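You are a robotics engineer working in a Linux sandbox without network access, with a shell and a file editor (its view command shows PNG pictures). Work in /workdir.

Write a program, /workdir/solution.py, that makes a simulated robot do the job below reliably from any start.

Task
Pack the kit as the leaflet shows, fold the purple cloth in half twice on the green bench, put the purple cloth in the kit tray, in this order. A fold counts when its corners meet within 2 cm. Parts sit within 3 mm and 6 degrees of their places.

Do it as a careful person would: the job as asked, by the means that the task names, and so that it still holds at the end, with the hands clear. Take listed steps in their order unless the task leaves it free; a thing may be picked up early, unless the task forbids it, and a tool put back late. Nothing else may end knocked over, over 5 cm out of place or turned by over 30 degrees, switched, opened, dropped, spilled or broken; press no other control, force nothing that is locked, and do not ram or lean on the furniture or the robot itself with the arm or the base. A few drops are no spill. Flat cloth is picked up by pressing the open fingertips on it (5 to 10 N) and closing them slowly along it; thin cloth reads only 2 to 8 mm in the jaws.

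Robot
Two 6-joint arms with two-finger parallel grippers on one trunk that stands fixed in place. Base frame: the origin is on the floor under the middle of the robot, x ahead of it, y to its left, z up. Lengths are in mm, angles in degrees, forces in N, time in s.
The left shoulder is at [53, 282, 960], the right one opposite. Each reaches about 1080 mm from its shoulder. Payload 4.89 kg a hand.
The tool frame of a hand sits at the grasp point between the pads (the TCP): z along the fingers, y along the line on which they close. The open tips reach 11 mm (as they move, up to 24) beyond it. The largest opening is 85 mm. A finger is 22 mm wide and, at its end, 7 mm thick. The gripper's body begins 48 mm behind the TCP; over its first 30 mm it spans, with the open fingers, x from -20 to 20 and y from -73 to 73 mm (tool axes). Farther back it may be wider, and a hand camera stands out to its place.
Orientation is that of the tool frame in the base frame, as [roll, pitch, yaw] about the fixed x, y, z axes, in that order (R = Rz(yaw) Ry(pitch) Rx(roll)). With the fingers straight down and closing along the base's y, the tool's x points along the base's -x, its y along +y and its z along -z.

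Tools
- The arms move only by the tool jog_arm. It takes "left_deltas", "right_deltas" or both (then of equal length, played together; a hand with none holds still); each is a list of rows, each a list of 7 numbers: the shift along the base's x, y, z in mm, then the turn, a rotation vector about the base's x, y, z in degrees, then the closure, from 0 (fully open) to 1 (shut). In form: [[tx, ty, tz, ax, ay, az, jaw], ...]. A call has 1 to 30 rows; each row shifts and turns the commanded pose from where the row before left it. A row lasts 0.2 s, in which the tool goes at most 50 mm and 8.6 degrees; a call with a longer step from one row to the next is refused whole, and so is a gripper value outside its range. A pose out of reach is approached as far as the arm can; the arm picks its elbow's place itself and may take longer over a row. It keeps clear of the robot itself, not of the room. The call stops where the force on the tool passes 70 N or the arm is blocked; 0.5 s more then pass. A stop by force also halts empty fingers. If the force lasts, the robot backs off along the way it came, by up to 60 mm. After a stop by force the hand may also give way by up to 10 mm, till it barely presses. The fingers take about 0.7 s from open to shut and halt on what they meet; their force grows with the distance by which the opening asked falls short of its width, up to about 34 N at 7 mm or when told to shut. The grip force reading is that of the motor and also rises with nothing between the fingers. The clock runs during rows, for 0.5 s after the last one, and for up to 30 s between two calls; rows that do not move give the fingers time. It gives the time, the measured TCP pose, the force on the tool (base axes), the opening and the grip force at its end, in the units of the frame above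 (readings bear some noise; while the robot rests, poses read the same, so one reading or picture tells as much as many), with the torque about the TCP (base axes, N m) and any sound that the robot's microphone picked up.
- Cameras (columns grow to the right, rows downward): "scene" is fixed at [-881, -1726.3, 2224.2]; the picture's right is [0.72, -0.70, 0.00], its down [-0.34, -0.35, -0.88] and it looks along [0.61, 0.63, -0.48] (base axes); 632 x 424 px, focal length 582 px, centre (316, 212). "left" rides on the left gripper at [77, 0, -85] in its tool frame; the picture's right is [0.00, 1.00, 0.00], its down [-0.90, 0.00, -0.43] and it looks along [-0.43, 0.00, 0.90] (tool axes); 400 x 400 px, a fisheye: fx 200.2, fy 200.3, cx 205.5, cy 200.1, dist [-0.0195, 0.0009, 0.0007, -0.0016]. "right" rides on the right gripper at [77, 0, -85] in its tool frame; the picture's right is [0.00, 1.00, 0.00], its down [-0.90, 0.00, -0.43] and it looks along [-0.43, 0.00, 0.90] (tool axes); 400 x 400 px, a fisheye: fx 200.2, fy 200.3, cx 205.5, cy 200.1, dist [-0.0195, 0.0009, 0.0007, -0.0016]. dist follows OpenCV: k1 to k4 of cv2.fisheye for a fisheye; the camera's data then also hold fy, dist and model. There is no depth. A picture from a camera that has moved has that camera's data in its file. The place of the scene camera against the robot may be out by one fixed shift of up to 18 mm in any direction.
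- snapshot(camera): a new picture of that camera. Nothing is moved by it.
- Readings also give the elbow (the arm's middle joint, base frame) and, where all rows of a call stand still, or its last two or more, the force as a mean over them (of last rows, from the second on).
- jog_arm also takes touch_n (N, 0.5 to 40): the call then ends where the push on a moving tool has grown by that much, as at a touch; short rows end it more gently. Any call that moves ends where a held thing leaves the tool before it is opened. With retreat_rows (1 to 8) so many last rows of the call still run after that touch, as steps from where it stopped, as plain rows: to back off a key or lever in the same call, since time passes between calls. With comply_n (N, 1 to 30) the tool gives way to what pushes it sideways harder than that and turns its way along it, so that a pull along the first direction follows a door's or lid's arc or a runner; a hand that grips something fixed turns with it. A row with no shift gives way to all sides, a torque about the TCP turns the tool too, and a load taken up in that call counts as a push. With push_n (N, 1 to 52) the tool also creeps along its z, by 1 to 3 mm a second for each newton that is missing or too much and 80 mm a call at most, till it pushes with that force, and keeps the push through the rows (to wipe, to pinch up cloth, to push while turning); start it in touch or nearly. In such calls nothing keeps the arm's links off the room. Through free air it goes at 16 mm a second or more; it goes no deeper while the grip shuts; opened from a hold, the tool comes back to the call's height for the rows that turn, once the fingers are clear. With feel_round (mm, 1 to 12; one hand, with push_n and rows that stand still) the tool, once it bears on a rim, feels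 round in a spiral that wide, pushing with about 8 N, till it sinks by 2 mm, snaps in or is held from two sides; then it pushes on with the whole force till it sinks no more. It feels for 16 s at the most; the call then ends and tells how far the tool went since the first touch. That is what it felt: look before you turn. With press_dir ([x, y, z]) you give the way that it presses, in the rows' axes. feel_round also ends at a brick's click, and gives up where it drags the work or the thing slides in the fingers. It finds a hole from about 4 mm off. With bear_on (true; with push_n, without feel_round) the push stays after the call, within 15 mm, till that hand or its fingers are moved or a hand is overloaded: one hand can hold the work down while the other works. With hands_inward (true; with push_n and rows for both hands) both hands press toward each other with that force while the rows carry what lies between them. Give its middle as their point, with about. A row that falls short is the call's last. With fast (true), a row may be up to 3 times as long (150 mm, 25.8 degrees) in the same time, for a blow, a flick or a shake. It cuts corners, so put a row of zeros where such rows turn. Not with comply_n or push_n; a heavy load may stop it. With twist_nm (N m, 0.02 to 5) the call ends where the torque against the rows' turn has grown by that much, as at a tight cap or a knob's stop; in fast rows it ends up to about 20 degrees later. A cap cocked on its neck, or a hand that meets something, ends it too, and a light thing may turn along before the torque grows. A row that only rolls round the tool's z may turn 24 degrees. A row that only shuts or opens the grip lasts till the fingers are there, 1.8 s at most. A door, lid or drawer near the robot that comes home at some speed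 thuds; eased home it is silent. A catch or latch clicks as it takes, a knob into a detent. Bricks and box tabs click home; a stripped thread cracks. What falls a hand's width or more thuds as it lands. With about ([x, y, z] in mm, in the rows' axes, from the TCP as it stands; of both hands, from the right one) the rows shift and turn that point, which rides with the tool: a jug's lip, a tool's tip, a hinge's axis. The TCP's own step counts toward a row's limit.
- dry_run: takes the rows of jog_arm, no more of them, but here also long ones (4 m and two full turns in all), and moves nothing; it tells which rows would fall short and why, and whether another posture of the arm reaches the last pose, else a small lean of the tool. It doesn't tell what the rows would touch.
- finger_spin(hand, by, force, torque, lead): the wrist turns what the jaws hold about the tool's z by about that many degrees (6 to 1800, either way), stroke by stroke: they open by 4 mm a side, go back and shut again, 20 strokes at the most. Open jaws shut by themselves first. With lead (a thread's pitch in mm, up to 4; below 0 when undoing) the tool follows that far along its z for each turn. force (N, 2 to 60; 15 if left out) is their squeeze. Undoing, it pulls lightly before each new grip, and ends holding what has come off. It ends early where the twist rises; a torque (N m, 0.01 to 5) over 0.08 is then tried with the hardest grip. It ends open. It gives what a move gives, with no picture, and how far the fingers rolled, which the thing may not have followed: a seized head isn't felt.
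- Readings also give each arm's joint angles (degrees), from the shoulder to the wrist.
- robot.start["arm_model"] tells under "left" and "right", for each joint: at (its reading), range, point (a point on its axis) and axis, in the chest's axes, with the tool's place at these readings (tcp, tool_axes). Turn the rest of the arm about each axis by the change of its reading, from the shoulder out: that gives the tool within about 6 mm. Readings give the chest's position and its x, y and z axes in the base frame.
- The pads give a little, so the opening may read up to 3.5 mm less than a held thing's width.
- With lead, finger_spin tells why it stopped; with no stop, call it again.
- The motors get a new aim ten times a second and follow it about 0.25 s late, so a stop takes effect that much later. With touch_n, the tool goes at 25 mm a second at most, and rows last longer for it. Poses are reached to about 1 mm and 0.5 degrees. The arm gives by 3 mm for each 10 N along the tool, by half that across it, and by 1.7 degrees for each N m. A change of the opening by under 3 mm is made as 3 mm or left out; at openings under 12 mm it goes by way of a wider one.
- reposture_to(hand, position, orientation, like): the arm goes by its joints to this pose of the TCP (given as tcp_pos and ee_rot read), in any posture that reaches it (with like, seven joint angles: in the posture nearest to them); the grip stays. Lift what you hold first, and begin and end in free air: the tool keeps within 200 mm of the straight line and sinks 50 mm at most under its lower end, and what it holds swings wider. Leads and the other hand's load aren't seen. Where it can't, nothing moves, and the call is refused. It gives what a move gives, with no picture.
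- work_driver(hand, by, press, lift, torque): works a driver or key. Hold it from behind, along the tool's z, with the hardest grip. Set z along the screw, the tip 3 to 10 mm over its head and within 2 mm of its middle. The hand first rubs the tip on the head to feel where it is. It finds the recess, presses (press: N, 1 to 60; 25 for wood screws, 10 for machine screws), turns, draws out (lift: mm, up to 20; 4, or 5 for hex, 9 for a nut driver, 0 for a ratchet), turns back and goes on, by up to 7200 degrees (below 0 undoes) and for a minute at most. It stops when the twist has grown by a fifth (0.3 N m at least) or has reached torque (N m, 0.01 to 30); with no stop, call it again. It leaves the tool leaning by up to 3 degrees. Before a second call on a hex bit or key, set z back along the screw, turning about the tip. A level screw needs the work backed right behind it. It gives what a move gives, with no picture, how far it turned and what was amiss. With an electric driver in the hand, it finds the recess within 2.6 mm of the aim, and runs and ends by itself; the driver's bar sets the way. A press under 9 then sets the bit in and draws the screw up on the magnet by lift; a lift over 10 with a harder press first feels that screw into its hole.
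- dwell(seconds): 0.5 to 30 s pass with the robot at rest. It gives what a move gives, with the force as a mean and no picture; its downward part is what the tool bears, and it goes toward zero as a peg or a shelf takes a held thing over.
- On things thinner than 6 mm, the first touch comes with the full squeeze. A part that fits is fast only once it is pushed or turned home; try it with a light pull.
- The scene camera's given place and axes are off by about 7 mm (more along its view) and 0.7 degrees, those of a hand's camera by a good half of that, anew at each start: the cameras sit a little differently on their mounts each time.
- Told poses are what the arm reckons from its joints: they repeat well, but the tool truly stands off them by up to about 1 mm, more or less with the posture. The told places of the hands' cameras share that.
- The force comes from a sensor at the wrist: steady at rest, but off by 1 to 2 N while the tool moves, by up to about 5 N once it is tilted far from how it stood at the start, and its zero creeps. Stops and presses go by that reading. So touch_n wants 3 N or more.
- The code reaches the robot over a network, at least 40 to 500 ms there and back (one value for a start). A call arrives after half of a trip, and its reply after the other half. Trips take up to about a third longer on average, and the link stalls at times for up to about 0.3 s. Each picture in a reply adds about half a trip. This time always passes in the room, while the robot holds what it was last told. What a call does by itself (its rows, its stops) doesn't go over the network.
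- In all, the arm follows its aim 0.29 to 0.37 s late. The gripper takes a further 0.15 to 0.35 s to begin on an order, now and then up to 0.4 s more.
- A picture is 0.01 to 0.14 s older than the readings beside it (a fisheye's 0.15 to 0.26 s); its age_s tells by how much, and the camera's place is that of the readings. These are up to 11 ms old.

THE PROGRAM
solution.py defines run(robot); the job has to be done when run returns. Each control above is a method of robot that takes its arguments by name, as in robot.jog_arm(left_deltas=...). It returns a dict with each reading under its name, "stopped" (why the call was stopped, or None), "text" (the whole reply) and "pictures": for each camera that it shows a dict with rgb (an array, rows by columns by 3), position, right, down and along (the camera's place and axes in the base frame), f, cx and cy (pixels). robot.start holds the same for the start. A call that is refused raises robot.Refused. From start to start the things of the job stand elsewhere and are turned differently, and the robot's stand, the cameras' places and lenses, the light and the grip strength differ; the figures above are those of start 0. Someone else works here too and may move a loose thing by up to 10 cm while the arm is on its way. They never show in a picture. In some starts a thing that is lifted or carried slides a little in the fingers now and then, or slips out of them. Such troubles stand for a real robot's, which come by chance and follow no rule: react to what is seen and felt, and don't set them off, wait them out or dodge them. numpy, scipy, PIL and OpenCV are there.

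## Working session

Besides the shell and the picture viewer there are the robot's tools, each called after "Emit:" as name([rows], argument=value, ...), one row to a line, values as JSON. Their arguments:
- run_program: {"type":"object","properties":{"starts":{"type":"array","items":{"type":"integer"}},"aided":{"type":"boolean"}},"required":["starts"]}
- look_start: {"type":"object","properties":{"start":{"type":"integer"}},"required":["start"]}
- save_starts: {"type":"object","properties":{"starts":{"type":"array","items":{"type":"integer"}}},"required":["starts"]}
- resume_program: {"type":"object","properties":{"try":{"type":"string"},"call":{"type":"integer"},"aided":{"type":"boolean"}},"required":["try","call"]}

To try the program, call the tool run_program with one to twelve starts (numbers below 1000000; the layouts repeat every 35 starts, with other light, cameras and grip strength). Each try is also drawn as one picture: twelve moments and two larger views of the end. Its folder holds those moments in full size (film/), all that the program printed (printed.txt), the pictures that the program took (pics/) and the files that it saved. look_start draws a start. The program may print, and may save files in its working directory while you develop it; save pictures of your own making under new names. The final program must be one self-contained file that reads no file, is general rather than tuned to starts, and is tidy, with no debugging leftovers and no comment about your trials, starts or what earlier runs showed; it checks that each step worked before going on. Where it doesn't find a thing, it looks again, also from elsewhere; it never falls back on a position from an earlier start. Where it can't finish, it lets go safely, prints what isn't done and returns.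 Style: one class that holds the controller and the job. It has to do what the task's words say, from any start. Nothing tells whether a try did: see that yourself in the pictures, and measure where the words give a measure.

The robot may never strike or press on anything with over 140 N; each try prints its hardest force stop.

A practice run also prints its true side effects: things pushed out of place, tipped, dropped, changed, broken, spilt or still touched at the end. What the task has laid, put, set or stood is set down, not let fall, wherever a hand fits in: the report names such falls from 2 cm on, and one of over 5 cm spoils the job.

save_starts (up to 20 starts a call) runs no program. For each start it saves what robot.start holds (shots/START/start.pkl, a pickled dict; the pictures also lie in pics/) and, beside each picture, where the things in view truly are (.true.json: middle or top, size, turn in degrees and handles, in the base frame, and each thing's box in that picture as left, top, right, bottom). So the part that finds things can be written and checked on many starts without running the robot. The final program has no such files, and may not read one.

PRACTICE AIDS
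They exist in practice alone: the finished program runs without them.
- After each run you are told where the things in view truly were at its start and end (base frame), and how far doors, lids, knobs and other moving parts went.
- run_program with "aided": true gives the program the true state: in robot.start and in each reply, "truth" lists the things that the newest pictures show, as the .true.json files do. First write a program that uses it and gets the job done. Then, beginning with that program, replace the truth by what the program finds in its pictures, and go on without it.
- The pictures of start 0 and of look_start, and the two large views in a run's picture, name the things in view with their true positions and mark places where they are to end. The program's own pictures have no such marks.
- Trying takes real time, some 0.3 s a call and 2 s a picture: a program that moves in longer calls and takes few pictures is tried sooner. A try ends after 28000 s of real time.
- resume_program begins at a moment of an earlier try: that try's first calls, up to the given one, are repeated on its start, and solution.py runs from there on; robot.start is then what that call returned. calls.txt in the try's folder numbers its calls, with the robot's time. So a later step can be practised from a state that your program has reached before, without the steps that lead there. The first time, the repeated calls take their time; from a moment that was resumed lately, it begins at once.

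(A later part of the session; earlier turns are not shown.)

Emit:
run_program(starts=[8,19,31,55,1,79,80,81,82,83,84,85], aided=true)

```text
start 8: the program ran to its end; ended at 730 s after 439 calls; force stops 0; side effects: none; picture: runs/067_start8/film.png
truly, at the start (base frame, mm): kit tray middle [781.0, 61.0, 769.0], turned -91.0 degrees; short black spool middle [764.0, -240.0, 766.0], turned 116.0 degrees; short red spool middle [798.0, -104.0, 766.0], turned 16.0 degrees; short teal spool middle [669.0, -225.0, 766.0], turned 117.0 degrees; short purple spool middle [672.0, -334.0, 766.0], turned 88.0 degrees; short white spool middle [890.0, -168.0, 766.0], turned -74.0 degrees; yellow bead tube middle [719.0, -325.0, 768.0], turned 85.0 degrees; pink bead tube middle [872.0, -106.0, 768.0], turned -141.0 degrees; blue bead tube middle [799.0, -158.0, 768.0], turned -10.0 degrees; orange bead tube middle [688.0, -98.0, 768.0], turned -77.0 degrees; green bead tube middle [789.0, -343.0, 768.0], turned 167.0 degrees; purple cloth middle [849.0, 367.0, 741.0], its own corners [[759.0, 540.0, 741.0], [679.0, 293.0, 741.0], [928.0, 205.0, 741.0], [1009.0, 452.0, 741.0]], 100% lying open; green bench top [875.0, 260.0, 740.0], turned -90.0 degrees; kit tray top [722.0, 62.0, 745.0], turned -91.0 degrees
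truly, at the end (base frame, mm): kit tray middle [780.0, 62.0, 769.0], turned -91.0 degrees; short black spool middle [893.0, 145.0, 790.0], turned 112.0 degrees; short red spool middle [893.0, 102.0, 790.0], turned 6.0 degrees; short teal spool middle [892.0, 60.0, 790.0], turned 136.0 degrees; short purple spool middle [891.0, 19.0, 790.0], turned 158.0 degrees; short white spool middle [890.0, -24.0, 790.0], turned -54.0 degrees; yellow bead tube middle [831.0, 146.0, 773.0], turned 70.0 degrees; pink bead tube middle [831.0, 103.0, 773.0], turned -135.0 degrees; blue bead tube middle [830.0, 62.0, 773.0], turned -15.0 degrees; orange bead tube middle [829.0, 20.0, 773.0], turned -82.0 degrees; green bead tube middle [829.0, -22.0, 773.0], turned 162.0 degrees; purple cloth middle [721.0, 66.0, 752.0], its own corners [[662.0, 129.0, 746.0], [672.0, 114.0, 747.0], [674.0, 114.0, 748.0], [661.0, 113.0, 747.0]], 24% lying open; green bench top [875.0, 260.0, 740.0], turned -90.0 degrees; kit tray top [721.0, 63.0, 745.0], turned -91.0 degrees; class kit leaflet middle [1044.0, -106.0, 873.0], turned -89.0 degrees
s0s1s2s3s4t0t1t2t3t4f2 13 f3 19 The kit is packed, and the folded cloth lies in the tray.

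start 19: the program ran to its end; ended at 717 s after 432 calls; force stops 0; side effects: none; picture: runs/067_start19/film.png
truly, at the start (base frame, mm): kit tray middle [794.0, 153.0, 769.0], turned -89.0 degrees; short black spool middle [906.0, -82.0, 766.0], turned -172.0 degrees; short red spool middle [666.0, -83.0, 766.0], turned 117.0 degrees; short teal spool middle [812.0, -11.0, 766.0], turned -9.0 degrees; short purple spool middle [735.0, -158.0, 766.0], turned 8.0 degrees; short white spool middle [835.0, -136.0, 766.0], turned 156.0 degrees; yellow bead tube middle [717.0, -101.0, 768.0], turned 90.0 degrees; pink bead tube middle [649.0, -212.0, 768.0], turned -147.0 degrees; blue bead tube middle [745.0, -23.0, 768.0], turned -159.0 degrees; orange bead tube middle [877.0, -223.0, 768.0], turned 124.0 degrees; green bead tube middle [896.0, -8.0, 768.0], turned -170.0 degrees; purple cloth middle [820.0, 468.0, 741.0], its own corners [[729.0, 640.0, 741.0], [651.0, 392.0, 741.0], [900.0, 307.0, 741.0], [979.0, 555.0, 741.0]], 100% lying open; green bench top [875.0, 360.0, 740.0], turned -90.0 degrees; kit tray top [735.0, 152.0, 745.0], turned -89.0 degrees
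truly, at the end (base frame, mm): kit tray middle [797.0, 154.0, 769.0], turned -89.0 degrees; short black spool middle [907.0, 240.0, 790.0], turned -169.0 degrees; short red spool middle [907.0, 198.0, 790.0], turned 117.0 degrees; short teal spool middle [909.0, 156.0, 790.0], turned -30.0 degrees; short purple spool middle [910.0, 115.0, 790.0], turned 24.0 degrees; short white spool middle [911.0, 73.0, 790.0], turned -179.0 degrees; yellow bead tube middle [846.0, 239.0, 773.0], turned 76.0 degrees; pink bead tube middle [845.0, 197.0, 773.0], turned -152.0 degrees; blue bead tube middle [847.0, 155.0, 773.0], turned -164.0 degrees; orange bead tube middle [847.0, 113.0, 773.0], turned 119.0 degrees; green bead tube middle [849.0, 71.0, 773.0], turned -175.0 degrees; purple cloth middle [737.0, 169.0, 750.0], its own corners [[669.0, 220.0, 746.0], [673.0, 210.0, 747.0], [673.0, 209.0, 749.0], [672.0, 215.0, 749.0]], 26% lying open; green bench top [875.0, 360.0, 740.0], turned -90.0 degrees; kit tray top [738.0, 152.0, 745.0], turned -89.0 degrees; class kit leaflet middle [1053.0, 0.0, 873.0], turned -90.0 degrees
s0s1s2s3s4t0t1 #209 down [-1, 0, 18] [-1.2 -0.9] t2t3 #259 down [0, 0, 19] [-1.1 -0. ] t4 #286 down [1, 0, 19] [-0.8  0.4] f2 9 f3 12 The kit is packed, and the folded cloth lies in the tray.

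start 31: the program ran to its end; ended at 742 s after 430 calls; force stops 0; side effects: none; picture: runs/067_start31/film.png
truly, at the start (base frame, mm): kit tray middle [815.0, 64.0, 769.0], turned 85.0 degrees; short black spool middle [781.0, -122.0, 766.0], turned 81.0 degrees; short red spool middle [871.0, -189.0, 766.0], turned -40.0 degrees; short teal spool middle [752.0, -213.0, 766.0], turned 163.0 degrees; short purple spool middle [761.0, -299.0, 766.0], turned -76.0 degrees; short white spool middle [894.0, -336.0, 766.0], turned 95.0 degrees; yellow bead tube middle [958.0, -102.0, 768.0], turned 110.0 degrees; pink bead tube middle [828.0, -313.0, 768.0], turned 161.0 degrees; blue bead tube middle [953.0, -168.0, 768.0], turned -77.0 degrees; orange bead tube middle [863.0, -132.0, 768.0], turned -77.0 degrees; green bead tube middle [726.0, -102.0, 768.0], turned -80.0 degrees; purple cloth middle [816.0, 399.0, 741.0], its own corners [[676.0, 536.0, 741.0], [677.0, 276.0, 741.0], [941.0, 271.0, 741.0], [941.0, 530.0, 741.0]], 100% lying open; green bench top [925.0, 260.0, 740.0], turned -90.0 degrees; kit tray top [874.0, 59.0, 745.0], turned 85.0 degrees
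truly, at the end (base frame, mm): kit tray middle [825.0, 42.0, 769.0], turned 83.0 degrees; short black spool middle [704.0, -27.0, 790.0], turned 78.0 degrees; short red spool middle [709.0, 15.0, 790.0], turned -33.0 degrees; short teal spool middle [715.0, 56.0, 790.0], turned 176.0 degrees; short purple spool middle [720.0, 98.0, 790.0], turned -58.0 degrees; short white spool middle [725.0, 140.0, 790.0], turned 71.0 degrees; yellow bead tube middle [766.0, -34.0, 773.0], turned 136.0 degrees; pink bead tube middle [770.0, 7.0, 773.0], turned -154.0 degrees; blue bead tube middle [775.0, 49.0, 773.0], turned -26.0 degrees; orange bead tube middle [780.0, 91.0, 773.0], turned -31.0 degrees; green bead tube middle [785.0, 132.0, 773.0], turned -33.0 degrees; purple cloth middle [885.0, 50.0, 750.0], its own corners [[825.0, 110.0, 748.0], [829.0, 99.0, 747.0], [829.0, 98.0, 748.0], [825.0, 104.0, 748.0]], 26% lying open; green bench top [925.0, 260.0, 740.0], turned -90.0 degrees; kit tray top [884.0, 35.0, 745.0], turned 83.0 degrees; class kit leaflet middle [1093.0, -144.0, 873.0], turned -88.0 degrees
s4s3 #84 down [0, 0, 32] [ 0.9 -2.3] s2s1s0 #158 down [0, 0, 30] [ 1.3 -0.2] t4 #184 down [0, -1, 17] [ 0.3 -0.9] t3 #211 down [0, 0, 20] [-0.7  0.7] t2t1 #263 down [1, 0, 18] None t0f2 8 #428 REACH f3 13 The kit is packed, and the folded cloth lies in the tray.

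start 55: the program ran to its end; ended at 651 s after 421 calls; force stops 0; side effects: none; picture: runs/067_start55/film.png
truly, at the start (base frame, mm): kit tray middle [825.0, 70.0, 769.0], turned -91.0 degrees; short black spool middle [710.0, -315.0, 766.0], turned 35.0 degrees; short red spool middle [814.0, -112.0, 766.0], turned -44.0 degrees; short teal spool middle [678.0, -157.0, 766.0], turned -165.0 degrees; short purple spool middle [779.0, -211.0, 766.0], turned -49.0 degrees; short white spool middle [872.0, -230.0, 766.0], turned -119.0 degrees; yellow bead tube middle [887.0, -120.0, 768.0], turned -57.0 degrees; pink bead tube middle [744.0, -129.0, 768.0], turned -166.0 degrees; blue bead tube middle [943.0, -235.0, 768.0], turned 140.0 degrees; orange bead tube middle [767.0, -354.0, 768.0], turned 151.0 degrees; green bead tube middle [953.0, -111.0, 768.0], turned 50.0 degrees; purple cloth middle [847.0, 385.0, 741.0], its own corners [[736.0, 545.0, 741.0], [689.0, 289.0, 741.0], [947.0, 236.0, 741.0], [995.0, 491.0, 741.0]], 100% lying open; green bench top [925.0, 260.0, 740.0], turned -90.0 degrees; kit tray top [766.0, 71.0, 745.0], turned -91.0 degrees
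truly, at the end (base frame, mm): kit tray middle [823.0, 72.0, 769.0], turned -91.0 degrees; short black spool middle [936.0, 154.0, 790.0], turned 30.0 degrees; short red spool middle [935.0, 112.0, 790.0], turned -56.0 degrees; short teal spool middle [935.0, 70.0, 790.0], turned -161.0 degrees; short purple spool middle [934.0, 28.0, 790.0], turned -34.0 degrees; short white spool middle [933.0, -14.0, 790.0], turned -99.0 degrees; yellow bead tube middle [875.0, 156.0, 773.0], turned -73.0 degrees; pink bead tube middle [874.0, 114.0, 773.0], turned -171.0 degrees; blue bead tube middle [872.0, 72.0, 773.0], turned 135.0 degrees; orange bead tube middle [872.0, 30.0, 773.0], turned 146.0 degrees; green bead tube middle [872.0, -12.0, 773.0], turned 45.0 degrees; purple cloth middle [766.0, 83.0, 749.0], its own corners [[707.0, 140.0, 746.0], [711.0, 131.0, 747.0], [708.0, 141.0, 753.0], [701.0, 134.0, 750.0]], 27% lying open; green bench top [925.0, 260.0, 740.0], turned -90.0 degrees; kit tray top [764.0, 73.0, 745.0], turned -91.0 degrees; class kit leaflet middle [1103.0, -100.0, 873.0], turned -90.0 degrees
s0s1s2s3s4t0t1t2 #227 down [0, -1, 17] [ 1. -1.] t3t4f2 13 f3 12 The kit is packed, and the folded cloth lies in the tray.

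start 1: the program ran to its end; ended at 742 s after 502 calls; force stops 0; side effects: none; picture: runs/067_start1/film.png
truly, at the start (base frame, mm): kit tray middle [843.0, 102.0, 769.0], turned -89.0 degrees; short black spool middle [767.0, -217.0, 766.0], turned 97.0 degrees; short red spool middle [715.0, -76.0, 766.0], turned 35.0 degrees; short teal spool middle [851.0, -225.0, 766.0], turned 170.0 degrees; short purple spool middle [852.0, -59.0, 766.0], turned -93.0 degrees; short white spool middle [896.0, -139.0, 766.0], turned 13.0 degrees; yellow bead tube middle [943.0, -86.0, 768.0], turned 76.0 degrees; pink bead tube middle [680.0, -253.0, 768.0], turned -59.0 degrees; blue bead tube middle [693.0, -130.0, 768.0], turned -16.0 degrees; orange bead tube middle [941.0, -188.0, 768.0], turned -2.0 degrees; green bead tube middle [706.0, -196.0, 768.0], turned -98.0 degrees; purple cloth middle [845.0, 407.0, 741.0], its own corners [[691.0, 527.0, 741.0], [721.0, 269.0, 742.0], [984.0, 294.0, 741.0], [955.0, 551.0, 741.0]], 100% lying open; green bench top [925.0, 310.0, 740.0], turned -90.0 degrees; kit tray top [784.0, 101.0, 745.0], turned -89.0 degrees
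truly, at the end (base frame, mm): kit tray middle [784.0, 109.0, 769.0], turned -90.0 degrees; short black spool middle [896.0, 193.0, 790.0], turned 66.0 degrees; short red spool middle [896.0, 151.0, 790.0], turned 39.0 degrees; short teal spool middle [896.0, 109.0, 790.0], turned -176.0 degrees; short purple spool middle [896.0, 67.0, 790.0], turned -52.0 degrees; short white spool middle [895.0, 25.0, 790.0], turned 72.0 degrees; yellow bead tube middle [836.0, 194.0, 773.0], turned 57.0 degrees; pink bead tube middle [835.0, 151.0, 773.0], turned -65.0 degrees; blue bead tube middle [834.0, 109.0, 773.0], turned 18.0 degrees; orange bead tube middle [834.0, 67.0, 773.0], turned 1.0 degrees; green bead tube middle [834.0, 26.0, 773.0], turned -103.0 degrees; purple cloth middle [725.0, 127.0, 750.0], its own corners [[658.0, 179.0, 746.0], [662.0, 169.0, 748.0], [661.0, 168.0, 750.0], [658.0, 171.0, 751.0]], 27% lying open; green bench top [925.0, 310.0, 740.0], turned -90.0 degrees; kit tray top [725.0, 110.0, 745.0], turned -90.0 degrees; class kit leaflet middle [1103.0, -50.0, 873.0], turned -90.0 degrees
s0s1s2s3 #161 down [0, 0, 3] [-0.1 -0.8] s4t0t1t2 #262 down [0, 0, 17] [-0.8  0.7] t3 #281 STOP row 4 (right hand): the held thing left the tool; AGAIN 56 [ 941. -190.]  #317 down [0, 0, 17] [0.3 1.1] t4 #343 down [0, 0, 17] [-0.4 -0.8] f2 9 f3 12 The kit is packed, and the folded cloth lies in the tray.

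start 79: the program ran to its end; ended at 814 s after 448 calls; force stops 0; side effects: none; picture: runs/067_start79/film.png
truly, at the start (base frame, mm): kit tray middle [763.0, 101.0, 769.0], turned -89.0 degrees; short black spool middle [728.0, -266.0, 766.0], turned 62.0 degrees; short red spool middle [700.0, -89.0, 766.0], turned -30.0 degrees; short teal spool middle [643.0, -252.0, 766.0], turned -79.0 degrees; short purple spool middle [807.0, -157.0, 766.0], turned -160.0 degrees; short white spool middle [796.0, -54.0, 766.0], turned -155.0 degrees; yellow bead tube middle [884.0, -267.0, 768.0], turned -77.0 degrees; pink bead tube middle [919.0, -95.0, 768.0], turned 93.0 degrees; blue bead tube middle [855.0, -96.0, 768.0], turned -55.0 degrees; orange bead tube middle [739.0, -176.0, 768.0], turned -131.0 degrees; green bead tube middle [890.0, -179.0, 768.0], turned 70.0 degrees; purple cloth middle [825.0, 412.0, 741.0], its own corners [[669.0, 529.0, 741.0], [704.0, 271.0, 741.0], [966.0, 301.0, 741.0], [932.0, 558.0, 741.0]], 100% lying open; green bench top [875.0, 310.0, 740.0], turned -90.0 degrees; kit tray top [704.0, 100.0, 745.0], turned -89.0 degrees
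truly, at the end (base frame, mm): kit tray middle [763.0, 104.0, 769.0], turned -89.0 degrees; short black spool middle [873.0, 190.0, 790.0], turned 56.0 degrees; short red spool middle [874.0, 148.0, 790.0], turned -5.0 degrees; short teal spool middle [875.0, 106.0, 790.0], turned -59.0 degrees; short purple spool middle [875.0, 64.0, 790.0], turned 163.0 degrees; short white spool middle [877.0, 22.0, 790.0], turned -136.0 degrees; yellow bead tube middle [812.0, 188.0, 773.0], turned -92.0 degrees; pink bead tube middle [812.0, 147.0, 773.0], turned 68.0 degrees; blue bead tube middle [814.0, 105.0, 773.0], turned -35.0 degrees; orange bead tube middle [814.0, 63.0, 773.0], turned -136.0 degrees; green bead tube middle [815.0, 21.0, 773.0], turned 65.0 degrees; purple cloth middle [708.0, 116.0, 750.0], its own corners [[636.0, 168.0, 748.0], [641.0, 160.0, 748.0], [641.0, 161.0, 749.0], [640.0, 157.0, 749.0]], 26% lying open; green bench top [875.0, 310.0, 740.0], turned -90.0 degrees; kit tray top [704.0, 103.0, 745.0], turned -89.0 degrees; class kit leaflet middle [1053.0, -50.0, 873.0], turned -90.0 degrees
s0s1s2s3AGAIN 26 [ 759. -217.] s4t0t1t2 #253 down [0, 0, 19] [ 1.6 -1.2] t3t4 #306 down [-1, 0, 18] [-1.1  0.1] f2 7 f3 12 The kit is packed, and the folded cloth lies in the tray.

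start 80: the program ran to its end; ended at 830 s after 437 calls; force stops 0; side effects: none; picture: runs/067_start80/film.png
truly, at the start (base frame, mm): kit tray middle [791.0, 38.0, 769.0], turned -93.0 degrees; short black spool middle [895.0, -338.0, 766.0], turned 108.0 degrees; short red spool middle [867.0, -175.0, 766.0], turned 143.0 degrees; short teal spool middle [695.0, -344.0, 766.0], turned 77.0 degrees; short purple spool middle [648.0, -268.0, 766.0], turned 132.0 degrees; short white spool middle [841.0, -240.0, 766.0], turned 33.0 degrees; yellow bead tube middle [751.0, -342.0, 768.0], turned 59.0 degrees; pink bead tube middle [799.0, -136.0, 768.0], turned 101.0 degrees; blue bead tube middle [728.0, -138.0, 768.0], turned -158.0 degrees; orange bead tube middle [622.0, -151.0, 768.0], turned 170.0 degrees; green bead tube middle [780.0, -206.0, 768.0], turned 111.0 degrees; purple cloth middle [824.0, 363.0, 741.0], its own corners [[697.0, 511.0, 741.0], [677.0, 252.0, 741.0], [939.0, 225.0, 741.0], [960.0, 484.0, 741.0]], 100% lying open; green bench top [875.0, 260.0, 740.0], turned -90.0 degrees; kit tray top [732.0, 41.0, 745.0], turned -93.0 degrees
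truly, at the end (base frame, mm): kit tray middle [786.0, 44.0, 769.0], turned -94.0 degrees; short black spool middle [904.0, 119.0, 790.0], turned 108.0 degrees; short red spool middle [901.0, 77.0, 790.0], turned 157.0 degrees; short teal spool middle [898.0, 36.0, 790.0], turned 124.0 degrees; short purple spool middle [894.0, -7.0, 790.0], turned 146.0 degrees; short white spool middle [891.0, -48.0, 790.0], turned 37.0 degrees; yellow bead tube middle [843.0, 124.0, 773.0], turned 38.0 degrees; pink bead tube middle [839.0, 82.0, 773.0], turned 80.0 degrees; blue bead tube middle [837.0, 40.0, 773.0], turned -142.0 degrees; orange bead tube middle [834.0, -2.0, 773.0], turned 160.0 degrees; green bead tube middle [829.0, -43.0, 773.0], turned 101.0 degrees; purple cloth middle [731.0, 56.0, 749.0], its own corners [[670.0, 118.0, 746.0], [674.0, 107.0, 747.0], [674.0, 113.0, 748.0], [672.0, 108.0, 748.0]], 26% lying open; green bench top [875.0, 260.0, 740.0], turned -90.0 degrees; kit tray top [728.0, 48.0, 745.0], turned -94.0 degrees; class kit leaflet middle [1053.0, -100.0, 873.0], turned -90.0 degrees
s0s1 #90 down [0, 0, 30] [-0.3 -0.8] s2s3 #141 down [1, 0, 30] [ 0.  -0.1] s4t0t1 #217 down [0, 0, 17] [ 1.3 -0. ] t2 #244 down [0, 0, 20] [ 1.1 -0.3] t3t4 #296 down [0, 0, 18] [ 1.7 -0.4] f2 10 f3 12 The kit is packed, and the folded cloth lies in the tray.

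start 81: the program ran to its end; ended at 743 s after 479 calls; force stops 0; side effects: none; picture: runs/067_start81/film.png
truly, at the start (base frame, mm): kit tray middle [838.0, 61.0, 769.0], turned -87.0 degrees; short black spool middle [778.0, -203.0, 766.0], turned -164.0 degrees; short red spool middle [791.0, -266.0, 766.0], turned -4.0 degrees; short teal spool middle [949.0, -198.0, 766.0], turned 108.0 degrees; short purple spool middle [712.0, -352.0, 766.0], turned 175.0 degrees; short white spool middle [720.0, -154.0, 766.0], turned -90.0 degrees; yellow bead tube middle [911.0, -271.0, 768.0], turned 3.0 degrees; pink bead tube middle [839.0, -313.0, 768.0], turned 7.0 degrees; blue bead tube middle [793.0, -130.0, 768.0], turned -155.0 degrees; orange bead tube middle [654.0, -172.0, 768.0], turned -102.0 degrees; green bead tube middle [918.0, -139.0, 768.0], turned -140.0 degrees; purple cloth middle [866.0, 339.0, 741.0], its own corners [[721.0, 471.0, 741.0], [732.0, 211.0, 741.0], [996.0, 217.0, 741.0], [986.0, 475.0, 741.0]], 100% lying open; green bench top [925.0, 260.0, 740.0], turned -90.0 degrees; kit tray top [779.0, 58.0, 745.0], turned -87.0 degrees
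truly, at the end (base frame, mm): kit tray middle [782.0, 52.0, 769.0], turned -89.0 degrees; short black spool middle [892.0, 138.0, 790.0], turned 161.0 degrees; short red spool middle [893.0, 97.0, 790.0], turned 55.0 degrees; short teal spool middle [893.0, 55.0, 790.0], turned 132.0 degrees; short purple spool middle [894.0, 13.0, 790.0], turned -178.0 degrees; short white spool middle [895.0, -29.0, 790.0], turned -121.0 degrees; yellow bead tube middle [831.0, 138.0, 773.0], turned -2.0 degrees; pink bead tube middle [832.0, 96.0, 773.0], turned 2.0 degrees; blue bead tube middle [832.0, 54.0, 773.0], turned -157.0 degrees; orange bead tube middle [832.0, 12.0, 773.0], turned -108.0 degrees; green bead tube middle [834.0, -30.0, 773.0], turned -145.0 degrees; purple cloth middle [720.0, 68.0, 750.0], its own corners [[657.0, 119.0, 746.0], [662.0, 109.0, 747.0], [656.0, 106.0, 748.0], [653.0, 107.0, 748.0]], 27% lying open; green bench top [925.0, 260.0, 740.0], turned -90.0 degrees; kit tray top [723.0, 51.0, 745.0], turned -89.0 degrees; class kit leaflet middle [1103.0, -100.0, 873.0], turned -90.0 degrees
s0s1s2s3 #145 STOP row 9 (right hand): the held thing left the tool;    #145 heard thud
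AGAIN 33 [ 793. -156.] s4 #203 down [-1, 0, 30] [0.3 0.2] t0t1t2t3 #305 down [1, -1, 17] [1.3 0.1] t4f2 8 f3 13 The kit is packed, and the folded cloth lies in the tray.

start 82: the program ran to its end; ended at 771 s after 431 calls; force stops 0; side effects: none; picture: runs/067_start82/film.png
truly, at the start (base frame, mm): kit tray middle [835.0, 112.0, 769.0], turned -92.0 degrees; short black spool middle [750.0, -233.0, 766.0], turned 18.0 degrees; short red spool middle [928.0, -169.0, 766.0], turned -122.0 degrees; short teal spool middle [708.0, -45.0, 766.0], turned 86.0 degrees; short purple spool middle [872.0, -255.0, 766.0], turned -27.0 degrees; short white spool middle [798.0, -87.0, 766.0], turned -110.0 degrees; yellow bead tube middle [697.0, -111.0, 768.0], turned -39.0 degrees; pink bead tube middle [820.0, -145.0, 768.0], turned -135.0 degrees; blue bead tube middle [691.0, -239.0, 768.0], turned 149.0 degrees; orange bead tube middle [956.0, -106.0, 768.0], turned -80.0 degrees; green bead tube middle [748.0, -137.0, 768.0], turned 0.0 degrees; purple cloth middle [848.0, 364.0, 741.0], its own corners [[701.0, 492.0, 741.0], [717.0, 233.0, 741.0], [981.0, 244.0, 741.0], [965.0, 502.0, 741.0]], 100% lying open; green bench top [925.0, 310.0, 740.0], turned -90.0 degrees; kit tray top [776.0, 114.0, 745.0], turned -92.0 degrees
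truly, at the end (base frame, mm): kit tray middle [832.0, 112.0, 769.0], turned -93.0 degrees; short black spool middle [949.0, 189.0, 790.0], turned -52.0 degrees; short red spool middle [946.0, 147.0, 790.0], turned -128.0 degrees; short teal spool middle [944.0, 105.0, 790.0], turned 81.0 degrees; short purple spool middle [941.0, 63.0, 790.0], turned -23.0 degrees; short white spool middle [939.0, 22.0, 790.0], turned -154.0 degrees; yellow bead tube middle [887.0, 192.0, 773.0], turned -45.0 degrees; pink bead tube middle [884.0, 151.0, 773.0], turned -150.0 degrees; blue bead tube middle [882.0, 109.0, 773.0], turned 138.0 degrees; orange bead tube middle [879.0, 67.0, 773.0], turned -90.0 degrees; green bead tube middle [877.0, 26.0, 773.0], turned -11.0 degrees; purple cloth middle [774.0, 122.0, 749.0], its own corners [[712.0, 176.0, 746.0], [717.0, 168.0, 747.0], [715.0, 179.0, 746.0], [712.0, 173.0, 748.0]], 27% lying open; green bench top [925.0, 310.0, 740.0], turned -90.0 degrees; kit tray top [773.0, 115.0, 745.0], turned -93.0 degrees; class kit leaflet middle [1103.0, -38.0, 873.0], turned -90.0 degrees
s0 #60 down [1, 0, 30] [-0.2  2.3] s1 #87 down [0, 0, 30] [0.1 0.3] s2s3s4t0t1t2t3t4f2 9 f3 11 The kit is packed, and the folded cloth lies in the tray.

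start 83: the program ran to its end; ended at 751 s after 450 calls; force stops 0; side effects: none; picture: runs/067_start83/film.png
truly, at the start (base frame, mm): kit tray middle [783.0, 112.0, 769.0], turned -88.0 degrees; short black spool middle [900.0, -197.0, 766.0], turned -44.0 degrees; short red spool middle [671.0, -99.0, 766.0], turned -89.0 degrees; short teal spool middle [915.0, -287.0, 766.0], turned -9.0 degrees; short purple spool middle [756.0, -126.0, 766.0], turned 64.0 degrees; short white spool middle [699.0, -291.0, 766.0], turned -132.0 degrees; yellow bead tube middle [863.0, -48.0, 768.0], turned 137.0 degrees; pink bead tube middle [755.0, -59.0, 768.0], turned -87.0 degrees; blue bead tube middle [822.0, -291.0, 768.0], turned 13.0 degrees; orange bead tube middle [756.0, -227.0, 768.0], turned -50.0 degrees; green bead tube middle [839.0, -138.0, 768.0], turned -128.0 degrees; purple cloth middle [789.0, 409.0, 741.0], its own corners [[698.0, 582.0, 741.0], [619.0, 334.0, 741.0], [869.0, 249.0, 741.0], [948.0, 495.0, 741.0]], 100% lying open; green bench top [875.0, 310.0, 740.0], turned -90.0 degrees; kit tray top [724.0, 111.0, 745.0], turned -88.0 degrees; class kit leaflet middle [1053.0, -50.0, 873.0], turned -90.0 degrees
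truly, at the end (base frame, mm): kit tray middle [785.0, 115.0, 769.0], turned -90.0 degrees; short black spool middle [895.0, 200.0, 790.0], turned -66.0 degrees; short red spool middle [896.0, 158.0, 790.0], turned -80.0 degrees; short teal spool middle [896.0, 117.0, 790.0], turned 1.0 degrees; short purple spool middle [897.0, 75.0, 790.0], turned 83.0 degrees; short white spool middle [897.0, 33.0, 790.0], turned -113.0 degrees; yellow bead tube middle [835.0, 200.0, 773.0], turned 122.0 degrees; pink bead tube middle [834.0, 158.0, 773.0], turned -93.0 degrees; blue bead tube middle [834.0, 116.0, 773.0], turned 8.0 degrees; orange bead tube middle [836.0, 74.0, 773.0], turned -55.0 degrees; green bead tube middle [836.0, 32.0, 773.0], turned -133.0 degrees; purple cloth middle [727.0, 127.0, 749.0], its own corners [[659.0, 182.0, 746.0], [664.0, 175.0, 747.0], [663.0, 180.0, 748.0], [662.0, 172.0, 748.0]], 27% lying open; green bench top [875.0, 310.0, 740.0], turned -90.0 degrees; kit tray top [726.0, 115.0, 745.0], turned -90.0 degrees; class kit leaflet middle [1053.0, -50.0, 873.0], turned -90.0 degrees
s0 #62 down [0, -1, 29] [ 0.  -0.8] s1AGAIN 19 [ 652. -154.] s2s3s4t0t1 #228 down [0, 0, 17] [-0.1 -1.1] t2 #255 down [0, -1, 17] [ 0.9 -0.5] t3 #282 down [0, 0, 18] [ 0.1 -0.4] t4 #309 down [-1, 0, 17] [-0.8  0.5] f2 8 f3 11 The kit is packed, and the folded cloth lies in the tray.

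start 84: the program ran to its end; ended at 806 s after 433 calls; force stops 0; side effects: none; picture: runs/067_start84/film.png
truly, at the start (base frame, mm): kit tray middle [772.0, 44.0, 769.0], turned -100.0 degrees; short black spool middle [847.0, -203.0, 766.0], turned 176.0 degrees; short red spool middle [694.0, -265.0, 766.0], turned 50.0 degrees; short teal spool middle [904.0, -302.0, 766.0], turned -45.0 degrees; short purple spool middle [842.0, -143.0, 766.0], turned -133.0 degrees; short white spool middle [654.0, -327.0, 766.0], turned 8.0 degrees; yellow bead tube middle [749.0, -264.0, 768.0], turned 109.0 degrees; pink bead tube middle [798.0, -281.0, 768.0], turned -26.0 degrees; blue bead tube middle [760.0, -161.0, 768.0], turned -152.0 degrees; orange bead tube middle [675.0, -194.0, 768.0], turned 180.0 degrees; green bead tube middle [748.0, -218.0, 768.0], turned -75.0 degrees; purple cloth middle [783.0, 332.0, 741.0], its own corners [[637.0, 463.0, 741.0], [650.0, 203.0, 741.0], [914.0, 210.0, 741.0], [902.0, 470.0, 741.0]], 100% lying open; green bench top [875.0, 260.0, 740.0], turned -90.0 degrees; kit tray top [714.0, 54.0, 745.0], turned -100.0 degrees
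truly, at the end (base frame, mm): kit tray middle [772.0, 46.0, 769.0], turned -101.0 degrees; short black spool middle [898.0, 107.0, 790.0], turned 170.0 degrees; short red spool middle [890.0, 65.0, 790.0], turned 44.0 degrees; short teal spool middle [882.0, 24.0, 790.0], turned -34.0 degrees; short purple spool middle [873.0, -17.0, 790.0], turned -144.0 degrees; short white spool middle [866.0, -58.0, 790.0], turned 18.0 degrees; yellow bead tube middle [837.0, 119.0, 773.0], turned 73.0 degrees; pink bead tube middle [830.0, 78.0, 773.0], turned -44.0 degrees; blue bead tube middle [820.0, 36.0, 773.0], turned 176.0 degrees; orange bead tube middle [813.0, -6.0, 773.0], turned 165.0 degrees; green bead tube middle [805.0, -46.0, 773.0], turned -90.0 degrees; purple cloth middle [714.0, 74.0, 752.0], its own corners [[674.0, 141.0, 764.0], [676.0, 128.0, 760.0], [662.0, 125.0, 759.0], [662.0, 131.0, 762.0]], 26% lying open; green bench top [875.0, 260.0, 740.0], turned -90.0 degrees; kit tray top [714.0, 57.0, 745.0], turned -101.0 degrees; class kit leaflet middle [1053.0, -100.0, 873.0], turned -90.0 degrees
s0s1s2s3s4t0t1t2 #243 down [0, 0, 19] [ 0.1 -1.6] t3t4f2 14 f3 21 The kit is packed, and the folded cloth lies in the tray.

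start 85: the program ran to its end; ended at 697 s after 434 calls; force stops 0; side effects: none; picture: runs/067_start85/film.png
truly, at the start (base frame, mm): kit tray middle [786.0, 93.0, 769.0], turned -96.0 degrees; short black spool middle [821.0, -85.0, 766.0], turned -88.0 degrees; short red spool middle [838.0, -143.0, 766.0], turned -128.0 degrees; short teal spool middle [864.0, -218.0, 766.0], turned -126.0 degrees; short purple spool middle [752.0, -92.0, 766.0], turned 22.0 degrees; short white spool middle [763.0, -200.0, 766.0], turned -75.0 degrees; yellow bead tube middle [888.0, -75.0, 768.0], turned -151.0 degrees; pink bead tube middle [704.0, -178.0, 768.0], turned 28.0 degrees; blue bead tube middle [669.0, -292.0, 768.0], turned 60.0 degrees; orange bead tube middle [683.0, -82.0, 768.0], turned 161.0 degrees; green bead tube middle [795.0, -254.0, 768.0], turned 145.0 degrees; purple cloth middle [808.0, 392.0, 741.0], its own corners [[674.0, 534.0, 741.0], [666.0, 274.0, 741.0], [929.0, 259.0, 741.0], [938.0, 517.0, 741.0]], 100% lying open; green bench top [875.0, 310.0, 740.0], turned -90.0 degrees; kit tray top [727.0, 99.0, 745.0], turned -96.0 degrees
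truly, at the end (base frame, mm): kit tray middle [788.0, 97.0, 769.0], turned -97.0 degrees; short black spool middle [910.0, 166.0, 790.0], turned -140.0 degrees; short red spool middle [905.0, 125.0, 790.0], turned -163.0 degrees; short teal spool middle [899.0, 83.0, 790.0], turned -97.0 degrees; short purple spool middle [894.0, 41.0, 790.0], turned 2.0 degrees; short white spool middle [889.0, 0.0, 790.0], turned -116.0 degrees; yellow bead tube middle [849.0, 174.0, 773.0], turned -174.0 degrees; pink bead tube middle [843.0, 132.0, 773.0], turned 17.0 degrees; blue bead tube middle [838.0, 91.0, 773.0], turned 48.0 degrees; orange bead tube middle [833.0, 49.0, 773.0], turned 149.0 degrees; green bead tube middle [827.0, 8.0, 773.0], turned 134.0 degrees; purple cloth middle [734.0, 114.0, 749.0], its own corners [[676.0, 178.0, 746.0], [680.0, 170.0, 747.0], [679.0, 175.0, 748.0], [678.0, 169.0, 748.0]], 27% lying open; green bench top [875.0, 310.0, 740.0], turned -90.0 degrees; kit tray top [730.0, 104.0, 745.0], turned -97.0 degrees; class kit leaflet middle [1053.0, -50.0, 873.0], turned -90.0 degrees
s0s1s2s3s4t0 #185 down [1, 0, 19] [-1.6 -0.3] t1t2t3 #264 down [0, 0, 17] [ 0.9 -0.9] t4 #291 down [0, 0, 18] [ 1.3 -0.2] f2 7 f3 9 The kit is packed, and the folded cloth lies in the tray.
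```

```bash
cd /workdir; cat tools/lg.py | head -60; python tools/lg.py fold 067; python tools/lg.py carry 067; grep -o "down \[" runs/051*/printed.txt | wc -l; ls -d runs/051* | wc -l
```

```text
import sys,glob,pickle,numpy as np
def I(v): return ' '.join(f'{x:.0f}' for x in np.ravel(v)).replace('-0 ','0 ')
def sp(C): return np.linalg.norm(C[:,None]-C,axis=-1).max()
def logs(r):
    for f in sorted(glob.glob(f'/workdir/runs/{r}_*/log.pkl')): yield f.split('/')[-2].replace('start',''),pickle.load(open(f,'rb'))
def tip(P): return P[0]+24*P[1][:,2]
def dtz(g):
    C=g['C']; M=C-C.mean(0); D=C[:,:2].mean(0)-g['t']['centre'][:2]; D/=np.linalg.norm(D); T=np.array([-D[1],D[0]])
    return f"{sp(C):.0f} D[{I(M[:,:2]@D)}] T[{I(M[:,:2]@T)}] z[{I(C[:,2]-C[:,2].min())}]"
def diffv(L,all_):
    return {k:v for k,v in L['v'].items() if any(o['v'].get(k)!=v for o in all_)}
if __name__=='__main__':
    A=[x for r in sys.argv[2:] for x in logs(r)]
    for n,L in A:
        o=[n,str(diffv(L,[l for _,l in A])).replace("'",'').replace(': ','=')]
        try:
          if sys.argv[1]=='fold':
            pass
            o+=['half',I([L[k]['uneven'] for k in L if k.startswith('half')])]
            C=L['f1']['C']; o+=['f1',I((C[0]-C[3])[:2]),'|',I((C[1]-C[2])[:2])]
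            C=L['flap']['C']; o+=['| flap err',I(L['flap']['seen']+4-C[3,1])]
            g=L['took']; C=g['C']; o+=['| took',I(C[[0,3]].mean(0)-tip(g['L']))]
            g=L['up']; C=g['C']; o+=['| up',I(C[[0,3]].mean(0)-tip(g['L'])),'ferr',I(g['far']-C[1:3,:2].mean(0))]; far=C[1:3,:2].mean(0)
            g=L['laid']; C=g['C']; t=tip(g['L']); o+=['| laid',I(C[[0,3]].mean(0)-t),'fmov',I(C[1:3,:2].mean(0)-far)]
            for k in ['f2']: C=L[k]['C']; o+=['|',k,I(C[[0,3]].mean(0)-t)]
            o+=['| top-bot',I((C[[0,3]].mean(0)-C[1:3].mean(0))[:2]),'03',I(C[0]-C[3]),'12',I(C[1]-C[2]),'=',I(sp(C))]
          else:
            for k in L:
                if k in ('f2','f3') or k.startswith('pat'): o+=[k,dtz(L[k]),'|']
                elif k in ('down','open2'): o+=[k[:3],I(sp(L[k]['C'])),'|']
                elif k in ('edge','in','pinched'): g=L[k]; C=g['C']; o+=[k[:3],I(sp(C)),'at',I(C.mean(0)-(np.r_[g['want'],740] if k=='edge' else tip(g['L']))),*(['est',I(g['est']-C[:,:2].mean(0))] if k=='edge' and 'est' in g else []),*(['gap',f"{g['gap'][0]:.1f}"] if k=='pinched' else []),'|']
            if 'f3' in L: g=L['f3']; m,AX=g['tray']; K=(np.array(g['t']['corners'])[:,:2]-m)@AX.T+[0,59]; o+=['len',I(np.linalg.norm(g['C'][:,:2].mean(0)-g['t']['centre'][:2])),'top',I(g['t']['top_z']-745),'uv',I(K.min(0)),I(K.max(0))]
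        except KeyError as e: o+=['no',str(e)]
        print(*o)
067_1 {} half -2 0 f1 -1 -6 | 2 -8 | flap err -1 | took -21 20 -14 | up -4 12 29 ferr 2 3 | laid 13 21 21 fmov 0 -0 | f2 18 34 -12 | top-bot 0 2 03 3 -1 -1 12 8 3 -1 = 9
067_19 {} half -1 1 f1 1 -4 | 4 -6 | flap err -1 | took -22 21 -11 | up -6 14 28 ferr 4 3 | laid 11 22 22 fmov 0 0 | f2 13 35 -11 | top-bot -3 4 03 3 -1 -1 12 7 2 -1 = 9
067_31 {} half -1 1 f1 1 -6 | 1 -8 | flap err -0 | took -22 20 -14 | up -5 12 30 ferr 4 2 | laid 13 20 22 fmov 1 0 | f2 18 32 -11 | top-bot 2 -1 03 3 0 0 12 8 2 -1 = 8
067_55 {} half -1 -0 f1 2 -5 | 2 -9 | flap err 1 | took -23 21 -17 | up -4 11 34 ferr 4 1 | laid 17 21 23 fmov 0 0 | f2 23 41 -13 | top-bot 7 4 03 -3 6 1 12 9 2 -1 = 13
067_79 {} half 0 0 f1 1 -4 | 4 -7 | flap err -2 | took -23 21 -14 | up -5 14 31 ferr 4 1 | laid 13 21 22 fmov 0 0 | f2 15 34 -11 | top-bot -2 2 03 2 1 0 12 7 2 -1 = 7
067_8 {} half -1 -0 f1 4 -5 | 6 -9 | flap err 5 | took -20 17 -17 | up -2 8 29 ferr 5 4 | laid 16 17 19 fmov 2 0 | f2 16 31 -9 | top-bot -2 2 03 -3 12 3 12 10 5 -1 = 13
067_80 {} half -2 -0 f1 2 -4 | 5 -9 | flap err 1 | took -23 22 -14 | up -5 14 30 ferr 2 2 | laid 13 21 22 fmov 0 1 | f2 16 34 -11 | top-bot -1 1 03 1 0 0 12 9 4 -1 = 10
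067_81 {} half -1 0 f1 3 -6 | 2 -6 | flap err 1 | took -21 20 -14 | up -4 12 28 ferr 4 3 | laid 13 20 20 fmov 0 0 | f2 18 34 -11 | top-bot 2 2 03 2 0 -1 12 8 2 -1 = 8
067_82 {} half -1 0 f1 2 -7 | 0 -7 | flap err -0 | took -20 20 -13 | up -5 12 28 ferr 4 2 | laid 12 19 20 fmov 0 -1 | f2 20 35 -13 | top-bot 5 0 03 -1 -2 1 12 7 2 -1 = 9
067_83 {} half -1 1 f1 3 -6 | 1 -7 | flap err 1 | took -21 19 -12 | up -5 13 28 ferr 3 4 | laid 11 19 21 fmov 0 0 | f2 18 30 -10 | top-bot 1 1 03 0 -1 1 12 8 1 -1 = 8
067_84 {} half -2 1 f1 3 -6 | 6 -9 | flap err -1 | took -24 22 -13 | up -6 15 31 ferr 5 3 | laid 11 23 23 fmov 2 0 | f2 13 39 -11 | top-bot -4 10 03 3 -1 0 12 10 4 -1 = 14
067_85 {} half -1 0 f1 -1 -5 | 4 -5 | flap err 1 | took -21 19 -14 | up -4 11 29 ferr 3 3 | laid 13 19 20 fmov 0 0 | f2 18 33 -11 | top-bot 0 2 03 1 -1 0 12 6 3 -1 = 7
067_1 {} f2 9 D[1 3 -4 -0] T[-1 -3 1 2] z[1 0 1 2] | edg 10 at 4 -3 -6 est -7 -1 | pin 10 at -14 25 6 gap 3.5 | dow 10 | f3 12 D[1 6 -3 -3] T[2 -5 1 2] z[5 0 2 4] | len 79 top 25 uv -100 -68 49 70
067_19 {} f2 9 D[1 3 -3 -0] T[1 -4 0 4] z[1 0 1 2] | edg 10 at 4 -3 -6 est -7 -2 | pin 8 at -13 25 6 gap 2.7 | dow 9 | f3 12 D[1 6 -3 -4] T[-1 -4 2 3] z[3 0 1 3] | len 79 top 28 uv -96 -67 56 70
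067_31 {} f2 8 D[1 3 -4 -1] T[-2 -1 3 0] z[1 0 1 1] | edg 10 at 4 -4 -8 est -6 0 | pin 10 at -15 22 6 gap 3.3 | dow 10 | f3 13 D[2 6 -4 -5] T[0 -4 1 2] z[1 1 0 1] | len 78 top 25 uv -52 -69 90 68
067_55 {} f2 13 D[5 0 -8 3] T[2 -1 4 -4] z[1 0 1 0] | edg 14 at 10 -2 -6 est -11 -1 | pin 15 at -8 23 5 gap 3.0 | dow 14 | f3 12 D[3 2 -7 2] T[6 -3 1 -4] z[4 0 1 7] | len 80 top 25 uv -86 -59 53 71
067_79 {} f2 7 D[1 3 -4 -1] T[1 -3 0 2] z[2 0 1 2] | edg 9 at 6 -2 -8 est -6 -1 | pin 7 at -13 22 5 gap 2.7 | dow 9 | f3 12 D[-3 7 -2 -2] T[3 -3 0 -0] z[1 0 0 1] | len 82 top 31 uv -90 -67 60 78
067_8 {} f2 13 D[3 5 -5 -3] T[6 -3 1 -4] z[6 0 1 3] | edg 13 at 11 -2 -2 est -9 1 | pin 13 at -7 18 3 gap 2.8 | dow 14 | f3 19 D[1 12 -6 -7] T[8 -5 -1 -2] z[1 0 1 2] | len 74 top 23 uv -70 -59 59 69
067_80 {} f2 10 D[0 5 -5 -0] T[0 -2 1 1] z[2 0 1 2] | edg 10 at 7 -2 -6 est -8 0 | pin 8 at -11 21 4 gap 2.8 | dow 10 | f3 12 D[-2 6 -4 -0] T[3 -3 2 -2] z[2 0 1 2] | len 81 top 23 uv -83 -62 59 75
067_81 {} f2 8 D[2 2 -5 1] T[-1 -2 2 1] z[1 0 1 2] | edg 9 at 6 -6 -7 est -8 -0 | pin 9 at -12 22 5 gap 3.2 | dow 10 | f3 13 D[2 5 -5 -2] T[5 -7 -2 4] z[2 0 1 2] | len 76 top 26 uv -98 -64 49 70
067_82 {} f2 9 D[1 1 -5 3] T[-2 0 4 -1] z[1 0 1 0] | edg 13 at 6 -7 -12 est -6 7 | pin 14 at -14 15 4 gap 2.7 | dow 12 | f3 11 D[1 3 -6 3] T[2 0 3 -4] z[2 0 1 0] | len 79 top 25 uv -85 -61 63 73
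067_83 {} f2 8 D[0 3 -4 1] T[0 -2 2 0] z[3 0 1 2] | edg 9 at 6 -5 -9 est -8 1 | pin 8 at -12 22 5 gap 2.8 | dow 7 | f3 11 D[-3 5 -3 1] T[4 -2 1 -3] z[2 0 1 2] | len 82 top 24 uv -86 -66 59 71
067_84 {} f2 14 D[3 3 -7 1] T[4 -7 -3 7] z[2 0 1 2] | edg 16 at 8 -2 -5 est -11 -4 | pin 15 at -10 28 5 gap 2.9 | dow 16 | f3 21 D[4 4 -7 -1] T[5 -10 -4 9] z[3 5 1 0] | len 73 top 25 uv -93 -59 47 63
067_85 {} f2 7 D[1 2 -4 1] T[0 -2 1 1] z[2 0 1 2] | edg 9 at 6 -4 -8 est -7 1 | pin 8 at -12 22 5 gap 3.3 | dow 8 | f3 9 D[-3 5 -3 1] T[3 -2 1 -2] z[2 0 1 2] | len 81 top 25 uv -83 -62 59 75
12
10
```

```bash
cd /workdir; ls; wc -l src/*; cat build.sh clean.sh
```

```text
__pycache__
build.sh
clean.sh
dev
keep
mk.sh
pics
runs
shots
solution.py
src
start0
tmp
tools
   79 src/dbg.py
  144 src/p0_head.py
   92 src/p1_move.py
  159 src/p2_see.py
  114 src/p3_plan.py
  266 src/p4_survey.py
  199 src/p5_kit.py
  101 src/p6_cloth_see.py
  368 src/p7_cloth.py
   28 src/p9_run.py
   67 src/x1.py
   21 src/x2.py
 1638 total
#!/bin/bash
cd /workdir; cat src/p[0-9]*.py > solution.py; for f in "$@"; do cat $f >> solution.py; done; python -m py_compile solution.py && wc -l solution.py
#!/bin/bash
cd /workdir; cat src/p[0-9]*.py | grep -v -E '^\s*self\.(note|probe)\(|^\s*self\.dbg = ' > solution.py; python -m py_compile solution.py && wc -l solution.py; grep -n -E 'self\.v\[|dbg|probe|note\(' solution.py
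```

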